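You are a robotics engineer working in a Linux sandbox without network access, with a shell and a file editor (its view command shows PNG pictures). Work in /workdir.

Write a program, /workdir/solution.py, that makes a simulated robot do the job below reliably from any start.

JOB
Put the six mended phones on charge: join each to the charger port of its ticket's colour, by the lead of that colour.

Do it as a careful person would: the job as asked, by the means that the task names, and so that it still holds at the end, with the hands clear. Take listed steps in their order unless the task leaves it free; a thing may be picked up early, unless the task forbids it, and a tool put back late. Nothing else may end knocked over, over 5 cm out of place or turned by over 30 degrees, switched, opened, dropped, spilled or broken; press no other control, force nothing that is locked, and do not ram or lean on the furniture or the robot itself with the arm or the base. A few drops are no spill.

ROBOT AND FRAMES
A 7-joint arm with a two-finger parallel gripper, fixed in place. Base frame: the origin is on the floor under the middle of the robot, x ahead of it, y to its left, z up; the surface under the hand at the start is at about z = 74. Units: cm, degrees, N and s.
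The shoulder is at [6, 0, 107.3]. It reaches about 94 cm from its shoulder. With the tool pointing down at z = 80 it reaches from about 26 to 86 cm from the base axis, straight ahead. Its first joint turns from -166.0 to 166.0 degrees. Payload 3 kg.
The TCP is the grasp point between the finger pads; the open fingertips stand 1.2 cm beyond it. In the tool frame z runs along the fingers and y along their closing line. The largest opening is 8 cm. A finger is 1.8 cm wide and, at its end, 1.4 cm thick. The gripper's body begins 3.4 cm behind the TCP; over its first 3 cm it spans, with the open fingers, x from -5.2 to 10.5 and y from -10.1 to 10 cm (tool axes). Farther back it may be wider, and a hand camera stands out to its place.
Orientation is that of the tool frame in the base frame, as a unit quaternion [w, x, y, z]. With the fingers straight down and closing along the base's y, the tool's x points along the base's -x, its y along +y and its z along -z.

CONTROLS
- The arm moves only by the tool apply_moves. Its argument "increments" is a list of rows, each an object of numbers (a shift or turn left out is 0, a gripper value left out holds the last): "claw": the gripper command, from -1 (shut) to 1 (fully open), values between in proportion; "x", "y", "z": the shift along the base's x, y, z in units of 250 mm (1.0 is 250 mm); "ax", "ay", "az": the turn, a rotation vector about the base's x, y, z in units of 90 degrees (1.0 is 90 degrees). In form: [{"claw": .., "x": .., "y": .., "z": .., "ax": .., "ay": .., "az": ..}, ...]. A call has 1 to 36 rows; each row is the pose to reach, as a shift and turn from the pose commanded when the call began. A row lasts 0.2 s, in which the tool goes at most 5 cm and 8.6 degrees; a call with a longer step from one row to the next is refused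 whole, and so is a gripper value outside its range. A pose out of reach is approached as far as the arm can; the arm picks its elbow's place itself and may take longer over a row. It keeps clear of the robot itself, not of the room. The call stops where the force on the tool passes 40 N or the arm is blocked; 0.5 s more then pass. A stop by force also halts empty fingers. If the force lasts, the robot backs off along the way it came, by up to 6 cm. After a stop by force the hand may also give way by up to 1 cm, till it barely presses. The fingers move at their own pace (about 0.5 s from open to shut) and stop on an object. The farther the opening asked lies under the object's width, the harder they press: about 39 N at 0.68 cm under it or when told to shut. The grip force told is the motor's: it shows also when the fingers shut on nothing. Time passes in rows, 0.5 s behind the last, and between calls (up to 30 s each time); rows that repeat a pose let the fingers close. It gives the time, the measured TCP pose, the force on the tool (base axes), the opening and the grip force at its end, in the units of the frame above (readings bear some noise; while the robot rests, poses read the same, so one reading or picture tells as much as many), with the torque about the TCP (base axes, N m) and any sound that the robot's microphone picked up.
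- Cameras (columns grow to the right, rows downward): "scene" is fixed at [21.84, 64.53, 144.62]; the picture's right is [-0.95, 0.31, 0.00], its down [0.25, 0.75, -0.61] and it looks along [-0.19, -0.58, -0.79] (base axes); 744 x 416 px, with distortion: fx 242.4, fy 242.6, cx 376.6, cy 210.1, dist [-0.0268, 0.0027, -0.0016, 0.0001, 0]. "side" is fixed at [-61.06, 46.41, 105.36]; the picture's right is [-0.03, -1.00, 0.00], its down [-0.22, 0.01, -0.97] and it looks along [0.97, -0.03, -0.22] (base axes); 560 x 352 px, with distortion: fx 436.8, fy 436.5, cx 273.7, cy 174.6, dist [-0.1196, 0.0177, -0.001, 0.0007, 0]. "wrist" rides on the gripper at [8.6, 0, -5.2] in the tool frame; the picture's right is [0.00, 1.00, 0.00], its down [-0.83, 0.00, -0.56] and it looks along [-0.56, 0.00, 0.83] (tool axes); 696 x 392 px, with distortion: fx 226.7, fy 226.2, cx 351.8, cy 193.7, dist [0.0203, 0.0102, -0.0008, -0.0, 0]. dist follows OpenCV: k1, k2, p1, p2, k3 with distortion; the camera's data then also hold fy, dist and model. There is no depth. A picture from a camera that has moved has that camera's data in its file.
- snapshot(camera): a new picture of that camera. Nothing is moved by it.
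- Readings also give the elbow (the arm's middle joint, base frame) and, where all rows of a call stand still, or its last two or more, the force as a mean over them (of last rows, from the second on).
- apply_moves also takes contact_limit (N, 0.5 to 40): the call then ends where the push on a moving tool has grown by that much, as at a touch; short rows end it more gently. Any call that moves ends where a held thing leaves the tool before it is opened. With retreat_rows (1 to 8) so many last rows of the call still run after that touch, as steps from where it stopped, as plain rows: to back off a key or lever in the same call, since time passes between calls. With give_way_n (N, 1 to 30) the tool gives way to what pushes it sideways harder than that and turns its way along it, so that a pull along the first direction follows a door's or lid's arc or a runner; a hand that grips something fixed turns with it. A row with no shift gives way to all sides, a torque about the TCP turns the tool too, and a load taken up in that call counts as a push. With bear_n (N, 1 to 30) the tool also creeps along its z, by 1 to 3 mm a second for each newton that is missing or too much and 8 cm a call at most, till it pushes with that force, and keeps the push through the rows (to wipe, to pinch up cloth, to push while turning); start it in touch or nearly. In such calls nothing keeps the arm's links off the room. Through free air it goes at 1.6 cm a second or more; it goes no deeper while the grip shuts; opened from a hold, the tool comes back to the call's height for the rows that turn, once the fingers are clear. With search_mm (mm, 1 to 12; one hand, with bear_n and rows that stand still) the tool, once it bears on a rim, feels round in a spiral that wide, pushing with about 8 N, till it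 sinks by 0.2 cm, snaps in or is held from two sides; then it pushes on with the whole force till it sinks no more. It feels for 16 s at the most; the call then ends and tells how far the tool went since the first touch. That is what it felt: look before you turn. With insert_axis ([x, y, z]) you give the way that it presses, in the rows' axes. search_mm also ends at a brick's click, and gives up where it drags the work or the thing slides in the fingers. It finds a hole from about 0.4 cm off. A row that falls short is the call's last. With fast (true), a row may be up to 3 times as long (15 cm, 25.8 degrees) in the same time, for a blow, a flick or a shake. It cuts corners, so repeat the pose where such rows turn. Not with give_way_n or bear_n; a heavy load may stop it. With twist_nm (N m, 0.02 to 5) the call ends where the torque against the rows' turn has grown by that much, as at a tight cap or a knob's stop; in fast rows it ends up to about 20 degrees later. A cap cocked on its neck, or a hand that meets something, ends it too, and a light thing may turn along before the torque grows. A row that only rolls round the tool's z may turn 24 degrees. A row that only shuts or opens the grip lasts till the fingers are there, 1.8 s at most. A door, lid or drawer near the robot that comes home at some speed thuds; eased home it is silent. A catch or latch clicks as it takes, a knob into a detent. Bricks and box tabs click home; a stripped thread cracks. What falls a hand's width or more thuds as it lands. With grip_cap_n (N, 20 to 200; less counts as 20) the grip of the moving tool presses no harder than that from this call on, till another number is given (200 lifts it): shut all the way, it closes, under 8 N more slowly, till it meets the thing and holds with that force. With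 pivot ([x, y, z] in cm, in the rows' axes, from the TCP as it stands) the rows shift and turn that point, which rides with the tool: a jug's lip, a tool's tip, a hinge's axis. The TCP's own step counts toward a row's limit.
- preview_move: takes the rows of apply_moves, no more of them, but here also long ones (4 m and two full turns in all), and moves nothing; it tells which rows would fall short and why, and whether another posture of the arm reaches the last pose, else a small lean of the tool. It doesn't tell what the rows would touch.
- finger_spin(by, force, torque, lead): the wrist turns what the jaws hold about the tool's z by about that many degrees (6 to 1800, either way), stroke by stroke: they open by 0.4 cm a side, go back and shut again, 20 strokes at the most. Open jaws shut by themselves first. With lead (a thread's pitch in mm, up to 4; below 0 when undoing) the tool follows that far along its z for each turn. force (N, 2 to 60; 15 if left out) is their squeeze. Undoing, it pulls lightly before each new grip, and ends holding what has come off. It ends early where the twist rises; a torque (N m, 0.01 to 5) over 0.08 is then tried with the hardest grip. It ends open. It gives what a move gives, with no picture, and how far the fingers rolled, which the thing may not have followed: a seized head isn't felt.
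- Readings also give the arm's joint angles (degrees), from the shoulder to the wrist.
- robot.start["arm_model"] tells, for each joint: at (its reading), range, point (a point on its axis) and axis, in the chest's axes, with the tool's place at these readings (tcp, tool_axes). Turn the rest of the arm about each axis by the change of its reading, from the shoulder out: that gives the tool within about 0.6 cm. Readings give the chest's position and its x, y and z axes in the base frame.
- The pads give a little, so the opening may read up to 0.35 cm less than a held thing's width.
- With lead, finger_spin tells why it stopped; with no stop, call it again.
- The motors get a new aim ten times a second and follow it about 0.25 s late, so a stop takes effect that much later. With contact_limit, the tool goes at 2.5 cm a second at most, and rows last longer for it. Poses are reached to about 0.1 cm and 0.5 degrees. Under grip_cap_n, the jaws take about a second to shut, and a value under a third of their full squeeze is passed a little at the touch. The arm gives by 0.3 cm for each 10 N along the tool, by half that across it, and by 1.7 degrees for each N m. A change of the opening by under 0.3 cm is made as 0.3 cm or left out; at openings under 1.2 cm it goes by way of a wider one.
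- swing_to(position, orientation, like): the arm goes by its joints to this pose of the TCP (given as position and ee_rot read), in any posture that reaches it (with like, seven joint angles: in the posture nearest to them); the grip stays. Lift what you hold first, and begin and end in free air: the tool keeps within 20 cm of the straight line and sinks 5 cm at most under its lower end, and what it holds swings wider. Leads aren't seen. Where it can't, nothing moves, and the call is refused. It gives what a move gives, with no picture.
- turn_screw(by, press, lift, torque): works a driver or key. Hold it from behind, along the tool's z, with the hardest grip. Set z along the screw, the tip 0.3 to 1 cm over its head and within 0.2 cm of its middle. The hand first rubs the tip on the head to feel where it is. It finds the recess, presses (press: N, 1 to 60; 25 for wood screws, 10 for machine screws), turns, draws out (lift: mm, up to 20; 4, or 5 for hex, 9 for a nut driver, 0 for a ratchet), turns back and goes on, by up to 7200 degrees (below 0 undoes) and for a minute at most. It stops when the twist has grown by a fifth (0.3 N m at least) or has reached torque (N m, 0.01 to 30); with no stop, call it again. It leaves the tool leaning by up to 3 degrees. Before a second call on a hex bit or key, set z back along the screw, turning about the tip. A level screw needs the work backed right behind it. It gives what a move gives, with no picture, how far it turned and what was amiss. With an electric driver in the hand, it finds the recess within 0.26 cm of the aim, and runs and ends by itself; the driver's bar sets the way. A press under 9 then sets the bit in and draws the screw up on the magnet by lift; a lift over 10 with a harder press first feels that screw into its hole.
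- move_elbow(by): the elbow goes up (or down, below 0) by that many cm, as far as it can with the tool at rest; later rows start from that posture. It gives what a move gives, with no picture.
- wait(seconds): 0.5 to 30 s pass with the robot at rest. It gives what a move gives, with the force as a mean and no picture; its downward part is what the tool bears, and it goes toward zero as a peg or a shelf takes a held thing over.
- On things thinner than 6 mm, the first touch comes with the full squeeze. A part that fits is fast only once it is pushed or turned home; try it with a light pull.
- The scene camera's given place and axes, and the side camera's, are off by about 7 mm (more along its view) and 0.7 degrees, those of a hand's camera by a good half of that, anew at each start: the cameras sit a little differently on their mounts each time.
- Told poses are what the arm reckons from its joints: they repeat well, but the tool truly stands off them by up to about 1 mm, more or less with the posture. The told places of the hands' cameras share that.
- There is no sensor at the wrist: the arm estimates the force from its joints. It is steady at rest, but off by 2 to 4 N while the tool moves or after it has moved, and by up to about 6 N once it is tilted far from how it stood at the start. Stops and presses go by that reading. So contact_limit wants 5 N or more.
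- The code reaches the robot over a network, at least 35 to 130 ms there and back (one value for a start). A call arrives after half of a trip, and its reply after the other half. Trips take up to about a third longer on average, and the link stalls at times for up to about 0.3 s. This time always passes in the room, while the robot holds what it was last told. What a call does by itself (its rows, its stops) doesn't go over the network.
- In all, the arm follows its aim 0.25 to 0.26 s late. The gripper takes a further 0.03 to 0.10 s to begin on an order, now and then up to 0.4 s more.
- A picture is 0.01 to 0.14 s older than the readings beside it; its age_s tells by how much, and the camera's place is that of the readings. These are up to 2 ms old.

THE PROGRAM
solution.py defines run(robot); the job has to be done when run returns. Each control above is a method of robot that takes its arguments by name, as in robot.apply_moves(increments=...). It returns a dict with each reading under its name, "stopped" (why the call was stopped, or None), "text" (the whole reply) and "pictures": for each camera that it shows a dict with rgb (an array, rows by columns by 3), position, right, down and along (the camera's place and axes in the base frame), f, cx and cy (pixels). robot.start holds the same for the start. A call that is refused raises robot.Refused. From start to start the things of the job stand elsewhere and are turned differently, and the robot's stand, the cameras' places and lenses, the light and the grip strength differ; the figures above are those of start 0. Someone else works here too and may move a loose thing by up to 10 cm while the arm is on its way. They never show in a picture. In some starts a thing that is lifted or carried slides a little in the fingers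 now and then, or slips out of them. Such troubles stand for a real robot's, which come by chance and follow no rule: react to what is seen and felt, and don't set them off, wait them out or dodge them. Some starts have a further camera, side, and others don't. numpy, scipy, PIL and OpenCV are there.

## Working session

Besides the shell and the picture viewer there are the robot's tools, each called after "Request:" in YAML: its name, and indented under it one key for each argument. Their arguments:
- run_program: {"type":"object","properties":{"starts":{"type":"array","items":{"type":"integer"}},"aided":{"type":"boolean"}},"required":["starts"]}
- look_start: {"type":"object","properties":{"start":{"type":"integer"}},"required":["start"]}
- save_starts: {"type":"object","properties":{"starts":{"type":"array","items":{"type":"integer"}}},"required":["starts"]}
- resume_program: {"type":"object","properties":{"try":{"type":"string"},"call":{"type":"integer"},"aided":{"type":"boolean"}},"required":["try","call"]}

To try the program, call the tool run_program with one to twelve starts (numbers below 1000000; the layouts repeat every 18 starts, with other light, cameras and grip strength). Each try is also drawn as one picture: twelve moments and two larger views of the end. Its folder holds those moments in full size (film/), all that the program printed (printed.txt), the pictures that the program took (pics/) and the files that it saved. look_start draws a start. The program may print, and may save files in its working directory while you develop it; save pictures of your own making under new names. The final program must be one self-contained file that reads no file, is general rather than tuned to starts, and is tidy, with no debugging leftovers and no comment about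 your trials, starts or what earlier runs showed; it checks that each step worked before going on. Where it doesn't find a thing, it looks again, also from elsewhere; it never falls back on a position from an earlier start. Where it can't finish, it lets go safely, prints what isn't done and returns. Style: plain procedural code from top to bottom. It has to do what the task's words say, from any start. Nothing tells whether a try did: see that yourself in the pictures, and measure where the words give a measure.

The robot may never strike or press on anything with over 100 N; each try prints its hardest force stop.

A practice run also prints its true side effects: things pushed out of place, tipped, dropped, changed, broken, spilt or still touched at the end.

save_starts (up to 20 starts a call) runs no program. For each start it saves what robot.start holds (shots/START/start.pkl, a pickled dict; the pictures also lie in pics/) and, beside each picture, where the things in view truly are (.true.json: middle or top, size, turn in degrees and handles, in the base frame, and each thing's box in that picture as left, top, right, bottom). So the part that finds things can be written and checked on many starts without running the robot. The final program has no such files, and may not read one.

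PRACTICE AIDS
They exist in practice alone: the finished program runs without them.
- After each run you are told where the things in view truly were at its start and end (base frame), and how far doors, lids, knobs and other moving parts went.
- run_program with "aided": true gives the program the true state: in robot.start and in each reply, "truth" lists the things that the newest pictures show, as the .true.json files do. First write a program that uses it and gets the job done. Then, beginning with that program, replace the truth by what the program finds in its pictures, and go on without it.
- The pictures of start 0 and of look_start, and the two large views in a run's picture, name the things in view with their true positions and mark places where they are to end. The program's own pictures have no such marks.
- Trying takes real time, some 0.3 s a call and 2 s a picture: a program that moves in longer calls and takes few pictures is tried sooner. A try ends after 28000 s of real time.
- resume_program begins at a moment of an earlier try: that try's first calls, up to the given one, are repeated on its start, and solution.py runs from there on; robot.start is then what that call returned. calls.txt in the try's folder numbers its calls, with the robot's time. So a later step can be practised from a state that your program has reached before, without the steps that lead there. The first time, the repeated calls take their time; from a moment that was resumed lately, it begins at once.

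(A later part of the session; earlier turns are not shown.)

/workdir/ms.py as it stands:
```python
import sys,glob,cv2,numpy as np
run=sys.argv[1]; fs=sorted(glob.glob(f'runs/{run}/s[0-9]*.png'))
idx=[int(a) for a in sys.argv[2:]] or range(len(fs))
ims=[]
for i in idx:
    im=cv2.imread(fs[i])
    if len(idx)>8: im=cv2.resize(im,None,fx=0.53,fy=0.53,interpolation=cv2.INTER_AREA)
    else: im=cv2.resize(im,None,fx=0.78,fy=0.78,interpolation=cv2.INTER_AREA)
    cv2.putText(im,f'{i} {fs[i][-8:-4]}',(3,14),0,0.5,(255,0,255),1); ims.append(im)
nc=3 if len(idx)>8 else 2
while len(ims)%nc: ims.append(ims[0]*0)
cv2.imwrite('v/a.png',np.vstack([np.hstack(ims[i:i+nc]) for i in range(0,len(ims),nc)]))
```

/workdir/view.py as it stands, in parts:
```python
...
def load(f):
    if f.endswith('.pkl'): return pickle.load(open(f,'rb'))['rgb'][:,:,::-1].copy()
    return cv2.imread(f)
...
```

```bash
cd /workdir; cp -r src old/src_015; python lg.py 015_start0 015_start9 015_start15 | grep -v -E '^[0-9]+ [WS][a-z]+ / [0-9]+ \[[^|]*\|OK [0-9]+N gap[-0-9.]+$'; python ms.py 015_start9 $(seq 0 23)
```

```text
== 015_start0
2 LAY red 34.5 0.8 w29 |pinch [-32.6 28.4] 3.6 spot [-32 28.7] -175.0 off 4.2 c 0.5 90.0
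3 Sred / 10 [-17 24.4 0.3] [-20 0 0] w36 |P2.4 e2.5 h-0.3 |OK 9N gap-0.02
5 LAY purple -32.5 0.2 w52 |pinch [-24.5 28.4] 0.2 spot [-24.3 28.5] 71.0 off 0.2 c 0.1 90.0
8 LAY green 32.0 0.0 w75 |pinch [-32.5 -8.5] 0.0 spot [-32.5 -8.3] 85.0 off 0.0 c 0.0 90.0
9 Sgreen / 6 [-9.9 26.8 0.3] [0 0 0] w82 |H dx-0.02 dz-0.02 p2 r-0 s0.47 c0.0 g1.13 w |OK 10N gap0.1
11 LAY blue -32.0 0.0 w98 |pinch [-26.6 -8.5] 0.0 spot [-27 -12.1] 124.0 off 0.2 c 0.2 90.0
14 LAY yellow 32.0 0.0 w121 |pinch [-25.3 19.7] 0.0 spot [-25.2 19.4] 59.0 off 0.2 c 0.2 90.0
16 Wyellow / 1 [-7.9 36 0.4] [-10 0 0] w136 |STOP[-2.64 1.57 2.71] |landed 0.0 [-0.03 0.01 0.56] |STOP[-2.62 1.71 2.7] |landed 0.2 [-0.02 0.16 0.55] |STOP[-2.61 1.36 2.68] |landed -0.2 [-0 -0.2 0.53] |STOP[-2.61 2.01 2.69] |landed 0.4 [-0 0.46 0.54] |STOP[-2.58 1.07 2.68] |landed -0.4 [0.02 -0.48 0.53] |STOP[-2.58 1.12 2.66] |FAIL 24N gap0.9 |OK 10N gap0.03
== 015_start9
2 LAY green 32.0 0.0 w28 |pinch [-33 -26.9] 3.5 spot [-26.7 -26] -174.0 off 9.9 c 6.5 DRAG
3 LAY orange -32.0 0.0 w35 |pinch [-32.7 -17.2] 0.4 spot [-32.4 -17.3] 45.0 off 0.6 c 0.1 90.0 |STOP!30: the arm was blocked (arm near[-29.15 -31.85 7.06]
4 LAY purple -32.5 2.4 |STOP!17.91] [-32.01 16.92 7.5] [-0.3 -0.3 -1.4][-18.53 39.6 17.91] |no pinch [-33 15.8 0.2]
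5 LAY orange -34.0 0.6 |STOP!7.8] [-33.43 -36.65 7.5] [-0.5 -2.5 -2.2][-32.89 -36.35 7.8] |no pinch [-33 -39.7 0.2]
6 LAY purple -32.5 2.5 |STOP!17.79] [-32.01 16.92 7.5] [-0.4 -0.4 0.4][-18.47 39.57 17.79] |no pinch [-33 15.8 0.2] |STOP!18.97] [-17 24 19] [-1.1 0.5 0][-17.05 36.15 18.97]
7 LAY orange -34.0 0.6 |STOP!7.81] [-33.43 -36.65 7.5] [-0.2 -1.2 -1.5][-32.81 -36.33 7.81] |no pinch [-33 -39.7 0.2]
8 LAY yellow 32.0 0.1 |STOP!18.29] [-33.31 10.52 7.5] [-0.8 0.1 0][-17.95 39.99 18.29] |no pinch [-32.6 9.2 0.2]
9 LAY purple -32.5 2.5 w77 |pinch [-33 15.8] 4.0 spot [-32.4 15.8] 171.0 off 4.6 c 0.5 90.0 |STOP!22: the held thing left the tool;[-19.05 -17.99 34.7]
10 Worange / 10 [-21.3 -29.4 0.4] [10 0 0] w84 |I z0.85 p2 r9 s0.87 |G1.57 |OK 12N gap0.19
12 LAY green 32.0 0.0 w100 |pinch [-25.3 -30.1] 1.1 spot [-25.1 -30] 145.0 off 1.1 c 0.5 90.0
15 LAY yellow 32.0 0.0 w123 |pinch [-32.7 8.7] 1.0 spot [-32.3 8.5] 84.0 off 1.4 c 0.3 90.0
17 Wyellow / 5 [-8 34.1 0.4] [-30 0 0] w138 |P1.04 e-1.75 h-0.8 |G1.48 |STOP[-3.35 1.56 2.63] |landed 0.0 [-0.07 0.01 0.32] |STOP[-3.22 1.8 2.66] |landed 0.2 [0.06 0.24 0.35] |OK 9N gap0.02
18 Wpurple / 4 [-19.3 -9.2 0.4] [50 0 0] w146 |P15.32 e-2.75 h-0.2 |DP[27.0 17.2 8.1 3.1 3.5 6.9 10.9 14.2 12.7 10.8 12.4 14.9 15.4 15.2 10.8 6.6 2.8 1.9 2.0 2.0] 13.3 |drag [-27.3 -16.9] [-3 2.7 -0] 8.6 |G0.12
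19 Spurple / 4 [-17.8 -14.5 0.3] [40 0 0] w155 |I z0.77 p-1 r-4 s0.89 |P3.62 e-0.3 h-0.3 |OK 8N gap-0.03
20 Wpurple / 3 [-19.3 -7.5 0.4] [70 0 0] w163 |P2.42 e-2.0 h-0.8 |OK 11N gap-0.01
21 LAY blue -32.0 0.0 w171 |pinch [-28 -13.9] 0.0 spot [-27.9 -13.8] 107.0 off 0.0 c 0.1 90.0
22 Wblue / 2 [-9.9 -29.4 0.4] [20 0 0] w178 |STOP[-2.64 -4.46 2.66] |landed 0.0 [-0.01 0.16 0.49] |STOP[-2.66 -4.32 2.67] |landed 0.2 [-0.04 0.3 0.5] |STOP[-2.57 -4.94 2.71] |landed -0.2 [0.06 -0.32 0.54] |STOP[-2.64 -4.12 2.68] |landed 0.4 [-0.01 0.5 0.51] |STOP[-2.6 -5.11 2.67] |landed -0.4 [0.03 -0.49 0.5] |STOP[-2.59 -5.04 2.66] |FAIL 27N gap0.89 |OK 10N gap-0.03
== 015_start15
0 LAY red 32.0 0.0 w12 |pinch [-32.8 23.5] 3.0 spot [-32.2 23.9] -172.0 off 3.7 c 0.6 90.0
1 Sred / 12 [-15.8 21.7 0.3] [-20 0 0] w19 |P7.81 e3.5 h-0.91 |DP[12.8 12.7 12.0 11.0 11.5 10.1 10.2 8.2 8.1 7.5 7.0 7.0 6.6 7.4 7.5 8.1 9.3 10.7 13.4 17.1] 5.8 |G1.32
2 Sred / 12 [-15.9 21.5 0.3] [-20 0 0] w28 |P12.09 e0.5 h-0.91 |DP[11.7 12.0 11.9 12.0 11.9 11.6 11.7 11.2 11.4 10.0 10.5 10.0 9.8 9.7 9.7 10.1 10.8 12.1 12.8 15.2] 10.1 |drag [-24.4 26.1] [1.7 5.8 -0] 2.7 |STOP[-24.48 25.89 0.38]
3 LAY orange -32.0 0.0 w37 |pinch [-32.8 -22.2] 3.5 spot [-32 -27.2] -6.0 off 4.6 c 0.7 -90.0
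5 Sorange / 11 [-18.4 -28.4 0.3] [-90 0 0] w52 |I z0.44 p7 r2 s0.85 |OK 11N gap-0.17
6 LAY green 32.5 1.4 w60 |pinch [-32.8 -17.7] 5.5 spot [-32.3 -17.3] 14.0 off 5.9 c 0.3 DRAG
7 LAY red 32.0 0.0 w67 |pinch [-31 35.6] 0.1 spot [-30.8 35.5] 47.0 off 0.3 c 0.3 90.0
10 LAY purple -30.0 4.8 w90 |pinch [-28.4 27.5] 0.1 spot [-28.5 27] 80.0 off 0.1 c 0.1 90.0 |G0.27
11 Wpurple / 8 [-10.6 -26.8 0.4] [-20 0 0] w97 |P11.97 e-2.5 h-0.8 |DP[11.9 11.2 11.3 11.0 10.9 11.0 11.5 11.8 11.5 11.9 12.0 12.3 12.6 12.8 13.3 13.8 14.8 16.2 18.7 20.2] 10.0 |STOP[-12.93 -25.84 0.39] |STOP[-12.18 -26.14 0.36]
14 LAY blue -30.5 3.8 w122 |pinch [-28.2 -14.9] 0.1 spot [-28.1 -14.5] 148.0 off 0.2 c 0.1 90.0
15 Wblue / 6 [-9.7 -30.6 0.4] [0 0 0] w129 |P1.95 e-2.75 h-0.8 |OK 11N gap0.03
17 LAY green 32.0 0.0 w145 |pinch [-28.1 -23.2] 0.0 spot [-27.9 -23.4] 101.0 off 0.2 c 0.1 90.0
20 LAY yellow 32.0 0.0 w168 |pinch [-28.3 11.6] 0.0 spot [-28.5 12] 76.0 off 0.1 c 0.1 90.0 |G0.27
```

View /workdir/v/a.png

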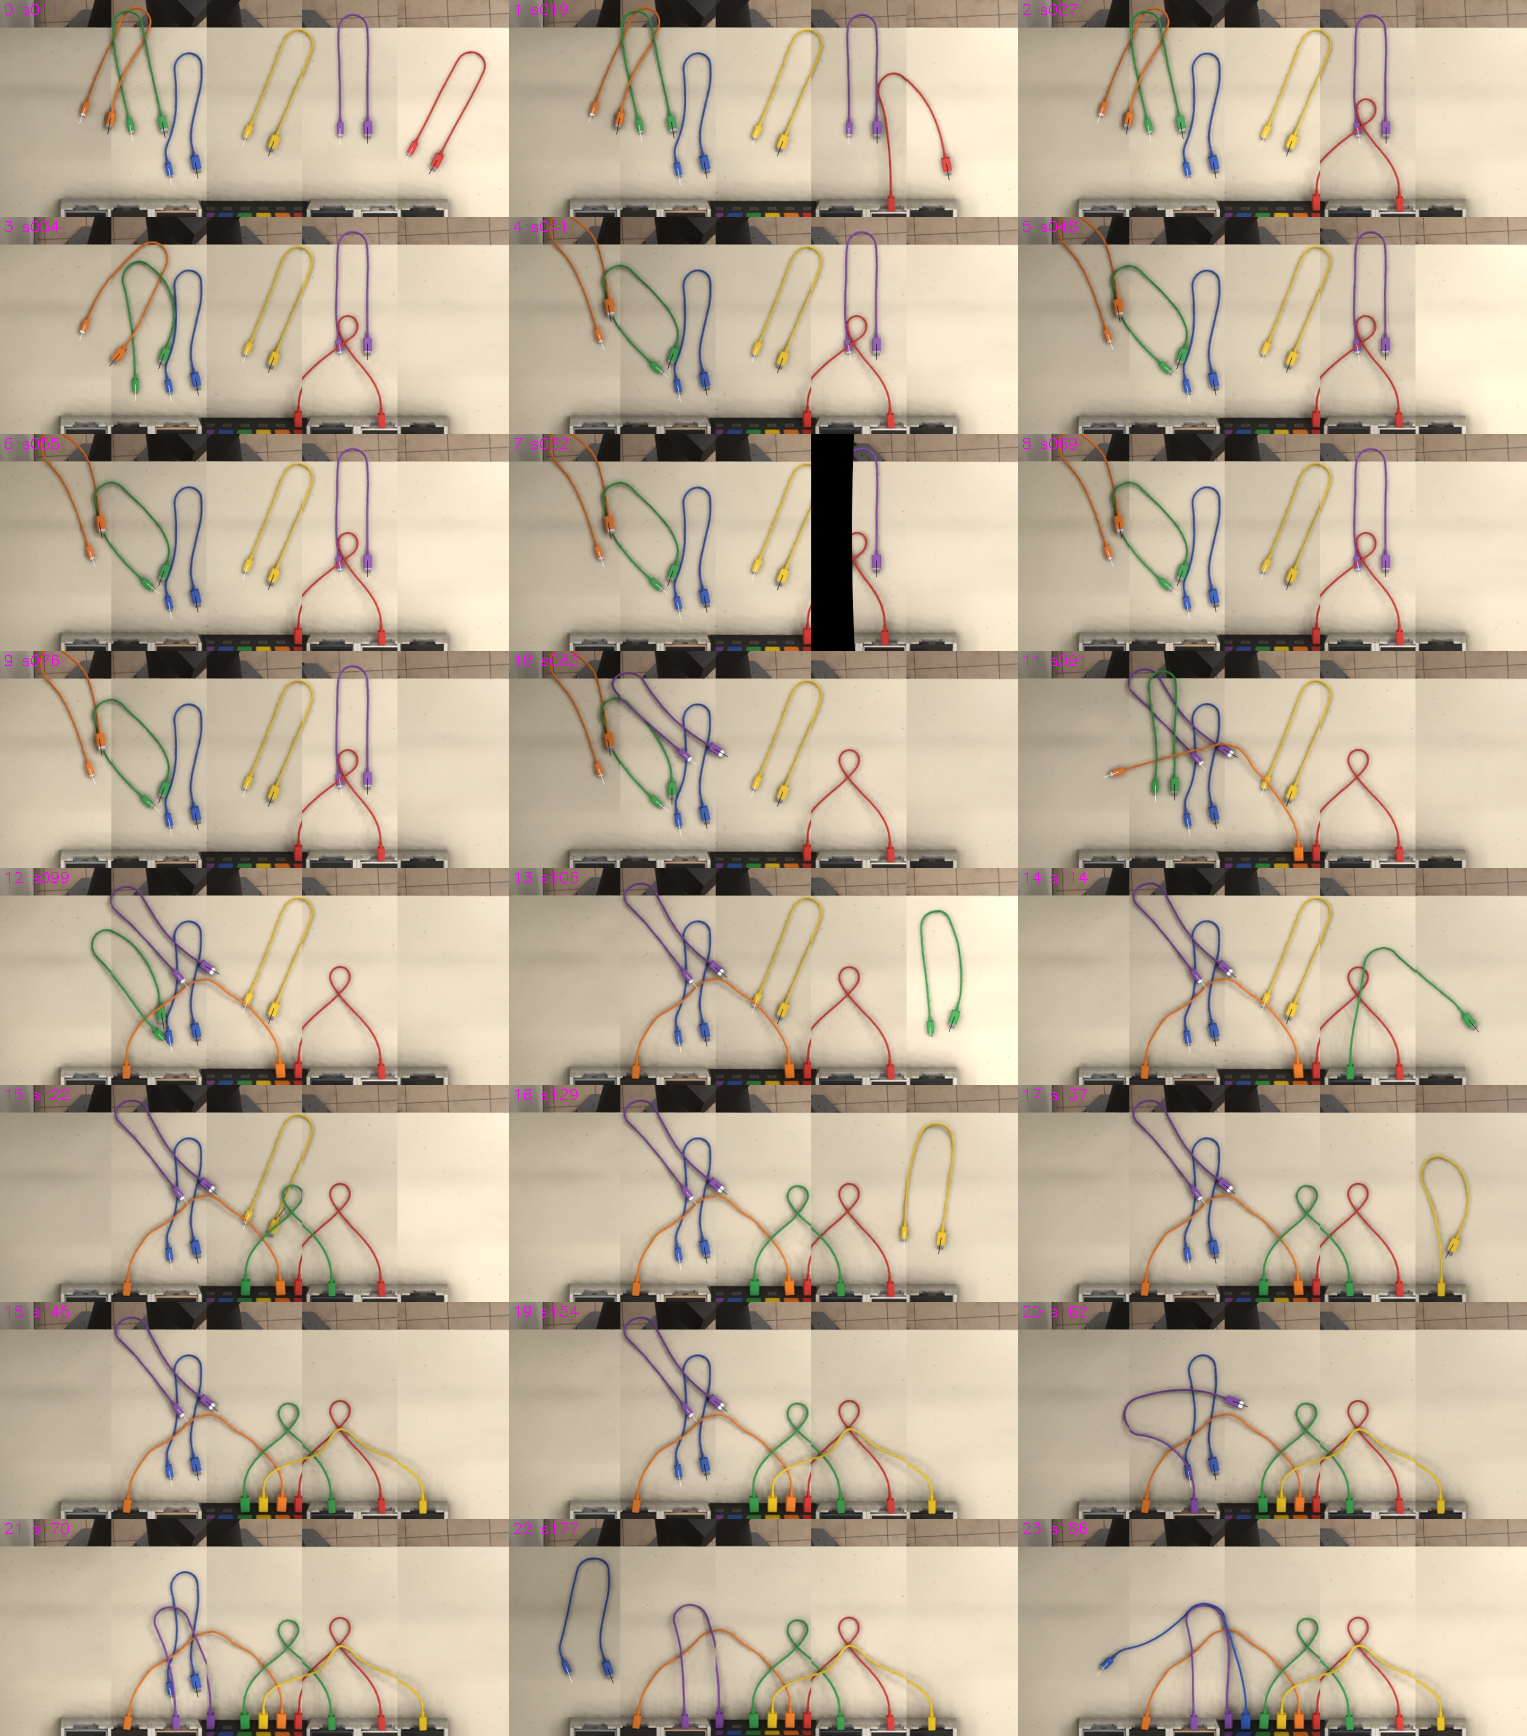

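```bash
cd /workdir && grep -n STOP runs/015_start9/log.txt | cut -c1-330 | head -12; grep -A22 '^16 wide' runs/015_start0/log.txt | grep -v -E 'STOP|landed' | cut -c1-330; grep -A22 '^22 wide' runs/015_start9/log.txt | grep -v -E 'STOP|landed' | cut -c1-330; python - <<'E'
import cv2,numpy as np
ims=[cv2.resize(cv2.imread(f'/workdir/runs/{r}/w{n}.png')[170:370,200:500],None,fx=2.4,fy=2.4,interpolation=cv2.INTER_CUBIC) for r,n in (('015_start0',138),('015_start0',139),('015_start9',180),('015_start9',181))]
cv2.imwrite('/workdir/v/a.png',np.vstack([np.hstack(ims[:2]),np.hstack(ims[2:])]))
E
```

```text
26:  STOP stopped in row 30: the arm was blocked (arm near the robot's body); the commanded pose is now the measured one [-29.15 -31.85   7.06] [-30.2 -32.    0.2] [ 0.  -0.8 -2.1] [w37] [w38] [w39] [w40] [w41]
29:  STOP None [-18.53  39.6   17.91] [-32.01  16.92   7.5 ] [-0.3 -0.3 -1.4] [w42] [w43]
33:  STOP None [-32.89 -36.35   7.8 ] [-33.43 -36.65   7.5 ] [-0.5 -2.5 -2.2] [w49] [w50]
37:  STOP None [-18.47  39.57  17.79] [-32.01  16.92   7.5 ] [-0.4 -0.4  0.4] [w56] [w57]
39:  STOP None [-17.05  36.15  18.97] [-17.  24.  19.] [-1.1  0.5  0. ] [w59] [w60] [w61] [w62]
42:  STOP None [-32.81 -36.33   7.81] [-33.43 -36.65   7.5 ] [-0.2 -1.2 -1.5] [w63] [w64]
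46:  STOP None [-17.95  39.99  18.29] [-33.31  10.52   7.5 ] [-0.8  0.1  0. ] [w70] [w71]
52:  STOP stopped in row 22: the held thing left the tool; the commanded pose is now the measured one [-19.05 -17.99  34.7 ] [-11.86 -32.5   32.23] [ 0.3 -0.7 -2.3] [w79] [w80] [w81] [w82] [w83]
108:  STOP stopped in row 5: the force on the tool changed by as much as was asked; the commanded pose now lies on the row's line, as far along as the tool got [-3.35  1.56  2.63] [-3.28  1.55  2.31] [-0.3 -1.3  0.4]
110:  STOP stopped in row 5: the force on the tool changed by as much as was asked; the commanded pose now lies on the row's line, as far along as the tool got [-3.22  1.8   2.66] [-3.28  1.75  2.31] [-1.3  1.   1.7]
147:  STOP stopped in row 5: the force on the tool changed by as much as was asked; the commanded pose now lies on the row's line, as far along as the tool got [-2.64 -4.46  2.66] [-2.63 -4.62  2.17] [-0.1 -0.   0.9]
149:  STOP stopped in row 4: the force on the tool changed by as much as was asked; the commanded pose now lies on the row's line, as far along as the tool got [-2.66 -4.32  2.67] [-2.63 -4.42  2.17] [0.6 0.3 0.6]
16 wide yellow plug of 1 [-7.9 36.   0.4] [-10.   0.   0.] t 1106.6 [w136] [w137]
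  inspect [-8.01 35.98  0.41] [-14.   0.   2.] [0.91 0.87] 0.81 [1.78, 1.56, 1.66, 1.8, 1.8]
  plan {'cost': 0.0, 'hold': -0.2, 'opening': 2.48, 'entry': -0.2, 'gap': 2.48, 'side': 0.0, 'draw_back': -0.0} way 1.0
  grip 1.51 [-8.16 35.96  0.08] [0.6 0.4 0.9] [w138]
  held [0.16 0.   0.32] [0.  3.6 0. ] -> [ 0.2  -0.01  0.31] [0.3 0.8 0.3] [0.75] cov 0.0 1.51
  socket [ 0.01 -0.01  0.01] [0.65]
  push False [-1.1  1.8 -0.1] [-0.9  -0.18  0.46] -0.77:0.99:[14,7,-13] -0.62:0.9:[17,7,-14] -0.47:0.9:[20,9,-15] -0.32:0.9:[24,9,-16] [w139]
  held [ 0.2  -0.01  0.31] [0.3 0.8 0.3] -> [ 0.23 -0.02  0.28] [0.2 0.1 0.2] [0.75] cov 0.0 1.51
  socket [0.01 0.01 0.01] [0.67]
  push True [-1.3  1.5  1.3] [-0.03 -0.02 -0.02] -0.77:0.82:[-1,0,3] -0.62:0.65:[2,1,1] -0.47:0.55:[4,1,1] -0.32:0.48:[7,2,1] -0.17:0.39:[9,3,0] -0.02:0.26:[10,2,0] 0.13:0.03:[9,3,0]
22 wide blue plug of 2 [ -9.9 -29.4   0.4] [20.  0.  0.] t 1370.0 [w178] [w179]
  inspect [ -9.87 -29.42   0.47] [19.  1. -1.] [0.89 0.88] 0.86 [1.77, 1.33, 1.78, 1.64, 1.79]
  plan {'cost': 0.0, 'hold': -0.2, 'opening': 2.47, 'entry': -0.2, 'gap': 2.47, 'side': 0.0, 'draw_back': -0.0} way 1.0
  grip 1.51 [-10.07 -29.38   0.12] [ 1.  -1.2 -0.6] [w180]
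  held [0.19 0.   0.34] [0.  4.1 0. ] -> [ 0.23 -0.    0.3 ] [0.1 1.6 0.1] [0.69] cov 0.0 1.51
  socket [0.01 0.03 0.02] [0.76]
  push False [-0.8 -0.7 -0.3] [-0.89 -0.21  0.51] -0.77:1.02:[14,5,-16] -0.62:1.01:[16,5,-17] -0.47:0.89:[18,4,-17] -0.32:0.89:[21,3,-18] -0.17:0.89:[27,3,-20] [w181]
  held [ 0.23 -0.    0.3 ] [0.1 1.6 0.1] -> [ 0.29 -0.01  0.25] [-0.1  0.4 -0.6] [0.71] cov 0.0 1.51
  socket [0.02 0.05 0.02] [0.76]
  push True [ 1.5 -1.2 -0.4] [ 0.03  0.03 -0.08] -0.77:0.77:[1,-1,1] -0.62:0.67:[3,-1,1] -0.47:0.54:[4,0,2] -0.32:0.46:[7,0,0] -0.17:0.39:[9,0,0] -0.02:0.24:[10,-1,-1] 0.13:0.13:[9,-1,0] 0.28:-0.03:[10,-1,0] [w182] [w183] [w184] [w185] [w186]
  costs {'b': -100.0}
23 slim blue plug of 1 [-10.8 -31.2   0.3] [-40.   0.   0.] t 1464.7 [w187] [w188]
```

View /workdir/v/a.png

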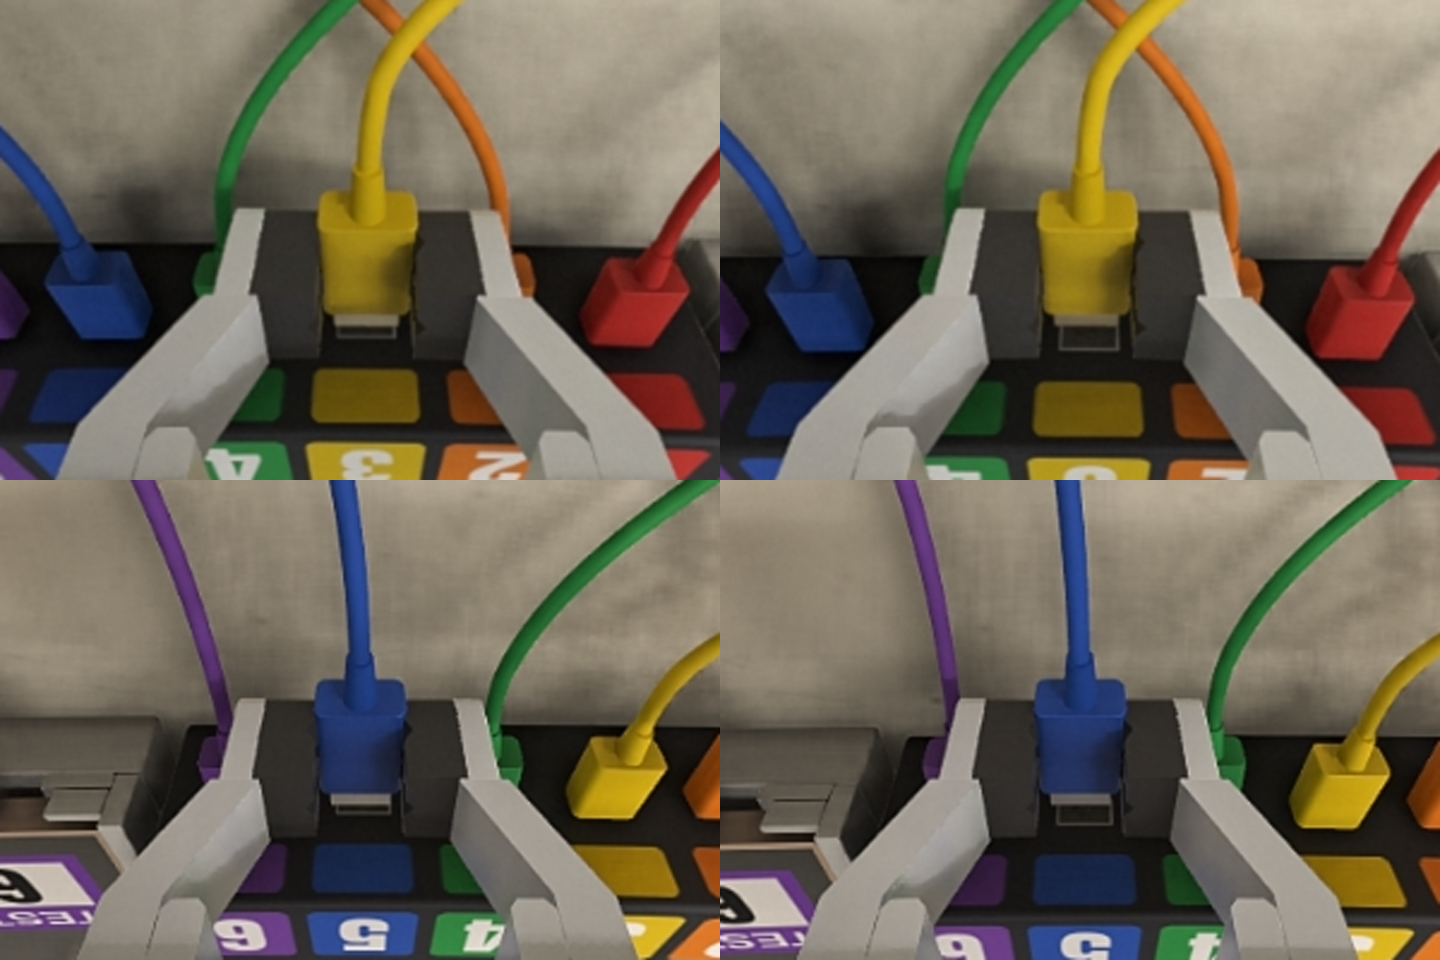

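```bash
cd /workdir && grep -E '^[2345] LAY' runs/015_start9/log.txt; awk '$2>255 && $2<345' runs/015_start9/calls.txt | grep -v preview | tr '\n' ';'; python - <<'E'
import pickle,glob
d=pickle.load(open(glob.glob('/workdir/shots/*/start.pkl')[0],'rb'))
for j in d['arm_model']['joints'] if 'joints' in d['arm_model'] else [d['arm_model']]: print(j)
print(d.keys())
E
```

```text
2 LAY green 32.0 0.0 t 172.2 [w28] [w29]
3 LAY orange -32.0 0.0 t 229.8 [w35] [w36]
4 LAY purple -32.5 2.4 t 297.2
5 LAY orange -34.0 0.6 t 324.6
178 255.6 s apply_moves;181 270.0 s apply_moves;184 274.5 s apply_moves;194 282.6 s apply_moves;195 283.8 s apply_moves;196 285.8 s apply_moves;198 287.9 s apply_moves;199 288.0 s snapshot;201 290.2 s apply_moves;202 290.2 s snapshot;204 292.4 s apply_moves;205 292.5 s snapshot;207 294.7 s apply_moves;208 294.8 s snapshot;210 297.2 s apply_moves;211 297.2 s snapshot;219 305.9 s apply_moves;220 306.0 s snapshot;222 309.4 s apply_moves;223 309.5 s snapshot;224 311.2 s apply_moves;226 314.8 s apply_moves;227 314.9 s snapshot;231 317.8 s apply_moves;232 317.9 s snapshot;234 320.1 s apply_moves;235 320.1 s snapshot;237 322.3 s apply_moves;238 322.4 s snapshot;240 324.6 s apply_moves;241 324.7 s snapshot;248 340.7 s apply_moves;{'at': [51.39, -20.71, 44.36, 141.99, 17.64, 54.34, 83.41], 'range': [[-164.0, 164.0], [-99.0, 99.0], [-164.0, 164.0], [6.0, 174.0], [-164.0, 164.0], [-33.0, 179.0], [-209.0, 119.0]], 'point': [[6.0, 0.0, 0.0], [6.0, 0.0, 0.0], [-0.97, -8.73, 29.56], [-2.04, -0.82, 31.64], [-0.37, 35.04, 15.72], [-0.37, 35.04, 15.72], [0.66, 43.8, 5.03]], 'axis': [[0.0, 0.0, 1.0], [-0.7814, 0.6241, 0.0], [-0.2207, -0.2763, 0.9354], [-0.9668, -0.0649, -0.2472], [0.0944, 0.8082, -0.5813], [-0.9933, 0.1155, -0.0008], [0.001, 0.0018, -1.0]], 'slides': [False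, False, False, False, False, False, False], 'tcp': [0.67, 43.82, -4.97], 'tool_axes': [[-1.0, 0.0008, -0.001], [0.0008, 1.0, 0.0018], [0.001, 0.0018, -1.0]]}
dict_keys(['stopped', 'text', 'time_s', 'position', 'ee_rot', 'contact_force', 'torque', 'grip_width', 'grasp_force', 'joint angles', 'elbow', 'chest position', 'chest axes', 'pictures', 'arm_model'])
```

```bash
cd /workdir && cat > solution.py <<'E'
def run(robot):
    r=robot.start
    print(r['text'][:700]); print(r['joint angles'], r['elbow'])
    r=robot.move_elbow(by=30)
    print(r['text'][:500]); print(r['joint angles'], r['elbow'])
E
```

```text
(no output)
```

Request:
resume_program:
  try: "015_start9"
  call: 194

```text
start 9: the program ran to its end; ended at 284 s after 1 calls; force stops 0; side effects: ch lead orange is still touched; picture: runs/016_start9/film.png
truly, at the start (base frame, cm): yellow lead middle [12.0, 41.5, 74.2]; wide yellow plug middle [22.2, 48.6, 74.4], turned -67.0 degrees; slim yellow plug middle [24.2, 43.8, 74.3], turned -67.0 degrees; red lead middle [-7.9, 66.8, 74.2]; wide red plug middle [2.9, 73.0, 74.4], turned -72.0 degrees; slim red plug middle [4.5, 68.0, 74.3], turned -72.0 degrees; green lead middle [30.2, 19.2, 74.4]; wide green plug middle [34.6, 31.3, 74.4], turned -33.0 degrees; slim green plug middle [39.2, 27.3, 74.3], turned -31.0 degrees; purple lead middle [1.2, 48.8, 74.2]; wide purple plug middle [7.8, 59.3, 74.4], turned -44.0 degrees; slim purple plug middle [11.5, 55.6, 74.3], turned -44.0 degrees; orange lead middle [30.8, 16.6, 74.3]; wide orange plug middle [40.9, 23.8, 74.5], turned -59.0 degrees; slim orange plug middle [42.9, 19.0, 74.3], turned -63.0 degrees; blue lead middle [28.9, 31.5, 74.2]
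truly, at the end (base frame, cm): yellow lead middle [12.0, 41.5, 74.2]; wide yellow plug middle [22.2, 48.6, 74.4], turned -67.0 degrees; slim yellow plug middle [24.2, 43.8, 74.3], turned -67.0 degrees; red lead middle [13.1, 57.6, 75.3]; wide red plug middle [26.5, 58.7, 76.4], turned -46.0 degrees; slim red plug middle [15.4, 69.9, 76.6], turned -43.0 degrees; green lead middle [35.0, 22.3, 74.3]; wide green plug middle [36.3, 33.5, 74.4], turned -63.0 degrees; slim green plug middle [40.4, 32.8, 74.3], turned 1.0 degrees; purple lead middle [1.3, 48.7, 74.2]; wide purple plug middle [7.8, 59.3, 74.4], turned -44.0 degrees; slim purple plug middle [11.7, 55.6, 74.3], turned -38.0 degrees; orange lead middle [35.1, 13.5, 76.1]; wide orange plug middle [38.3, 18.6, 74.8], turned -35.0 degrees; slim orange plug middle [45.5, 22.8, 74.5], turned -49.0 degrees; blue lead middle [28.9, 31.5, 74.2]
time_s: 282.6
position: [34.8, 10.88, 82.29]
ee_rot: [-0.003, 0.923, -0.384, 0.0]
contact_force: [0.6, -0.6, -2.1]
torque: [0.03, 0.12, -0.06]
grip_width: 0.17
grasp_force: 40.8
joint angles: [-84.7, 10.3, 92.6, 169.4, -43.2, 14.7, -84.5]
elbow: [14.71, -4.5, 138.52]
joints allow a turn about the tool's z of: [230.0, 0.0]
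chest position: [-0.02, -0.02, 107.28]
chest axes: [[1.0, 0.0, 0.0001], [0.0, 1.0, 0.0002], [-0.0001, -0.0002, 1.0]]
stops so far: 1
stopped in row 30: the arm was blocked (arm near the robot's body); the commanded pose is now the measured one
[-84.7, 10.3, 92.6, 169.4, -43.2, 14.7, -84.5] [14.71, -4.5, 138.52]
time_s: 283.8
position: [34.78, 10.89, 82.28]
ee_rot: [-0.003, 0.923, -0.384, 0.0]
contact_force: [0.7, -0.1, -1.6]
torque: [-0.13, 0.09, -0.07]
grip_width: 0.17
grasp_force: 41.2
joint angles: [-93.4, 6.1, 105.3, 170.9, -28.4, 11.9, -94.8]
elbow: [13.9, -1.72, 139.02]
out of reach, approached as far as the arm can: row 1
chest position: [-0.01, -0.0, 107.28]
chest axes: [[1.0, 0.0, 0.0], [0.0, 1.0, 0.0], [0.0, 0.0, 1.0]]
stops so far: 1
[-93.4, 6.1, 105.3, 170.9, -28.4, 11.9, -94.8] [13.9, -1.72, 139.02]
```

Request:
resume_program:
  try: "015_start9"
  call: 219

```text
start 9: the program ran to its end; ended at 307 s after 1 calls; force stops 0; side effects: none; picture: runs/017_start9/film.png
truly, at the start (base frame, cm): yellow lead middle [12.0, 41.5, 74.2]; wide yellow plug middle [22.2, 48.6, 74.4], turned -67.0 degrees; slim yellow plug middle [24.2, 43.8, 74.3], turned -67.0 degrees; red lead middle [-7.9, 66.8, 74.2]; wide red plug middle [2.9, 73.0, 74.4], turned -72.0 degrees; slim red plug middle [4.5, 68.0, 74.3], turned -72.0 degrees; green lead middle [30.2, 19.2, 74.4]; wide green plug middle [34.6, 31.3, 74.4], turned -33.0 degrees; slim green plug middle [39.2, 27.3, 74.3], turned -31.0 degrees; purple lead middle [1.2, 48.8, 74.2]; wide purple plug middle [7.8, 59.3, 74.4], turned -44.0 degrees; slim purple plug middle [11.5, 55.6, 74.3], turned -44.0 degrees; orange lead middle [30.8, 16.6, 74.3]; wide orange plug middle [40.9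, 23.8, 74.5], turned -59.0 degrees; slim orange plug middle [42.9, 19.0, 74.3], turned -63.0 degrees; blue lead middle [28.9, 31.5, 74.2]
truly, at the end (base frame, cm): yellow lead middle [12.0, 41.5, 74.2]; wide yellow plug middle [22.2, 48.6, 74.4], turned -67.0 degrees; slim yellow plug middle [24.2, 43.8, 74.3], turned -67.0 degrees; red lead middle [13.1, 57.6, 75.3]; wide red plug middle [26.5, 58.7, 76.4], turned -46.0 degrees; slim red plug middle [15.4, 69.9, 76.6], turned -43.0 degrees; green lead middle [35.0, 22.3, 74.3]; wide green plug middle [36.2, 33.5, 74.4], turned -63.0 degrees; slim green plug middle [40.4, 32.8, 74.3], turned 2.0 degrees; purple lead middle [1.3, 48.7, 74.2]; wide purple plug middle [7.8, 59.3, 74.4], turned -44.0 degrees; slim purple plug middle [11.7, 55.6, 74.3], turned -38.0 degrees; orange lead middle [36.3, 8.9, 74.6]; wide orange plug middle [38.5, 18.5, 74.8], turned -37.0 degrees; slim orange plug middle [43.6, 20.8, 74.3], turned -27.0 degrees; blue lead middle [28.9, 31.5, 74.2]
time_s: 305.9
position: [-8.34, 69.26, 93.05]
ee_rot: [0.062, 0.898, -0.413, 0.141]
contact_force: [0.0, -0.4, -1.4]
torque: [0.13, 0.28, -0.01]
grip_width: 8.0
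grasp_force: 0.0
joint angles: [-51.2, -56.6, 136.8, 62.9, 24.8, 86.4, -39.4]
elbow: [-8.19, 26.7, 119.72]
out of reach, approached as far as the arm can: row 2 (row 2: the arm would meet the robot's body; short by 1.7 cm and 2.0 degrees)
joints allow a turn about the tool's z of: [10.0, -170.0]
chest position: [-0.01, -0.01, 107.28]
chest axes: [[1.0, 0.0, 0.0], [0.0, 1.0, 0.0], [0.0, 0.0, 1.0]]
stops so far: 1
[-51.2, -56.6, 136.8, 62.9, 24.8, 86.4, -39.4] [-8.19, 26.7, 119.72]
time_s: 307.2
position: [-8.26, 69.27, 93.02]
ee_rot: [0.062, 0.898, -0.412, 0.142]
contact_force: [0.2, 0.1, -1.4]
torque: [0.09, 0.22, 0.12]
grip_width: 8.0
grasp_force: 0.1
joint angles: [-60.2, -51.4, 153.7, 63.7, 11.0, 83.9, -33.5]
elbow: [-5.4, 27.2, 121.2]
out of reach, approached as far as the arm can: row 1
chest position: [0.0, -0.0, 107.28]
chest axes: [[1.0, 0.0, 0.0], [0.0, 1.0, 0.0], [0.0, 0.0, 1.0]]
stops so far: 1
[-60.2, -51.4, 153.7, 63.7, 11.0, 83.9, -33.5] [-5.4, 27.2, 121.2]
```

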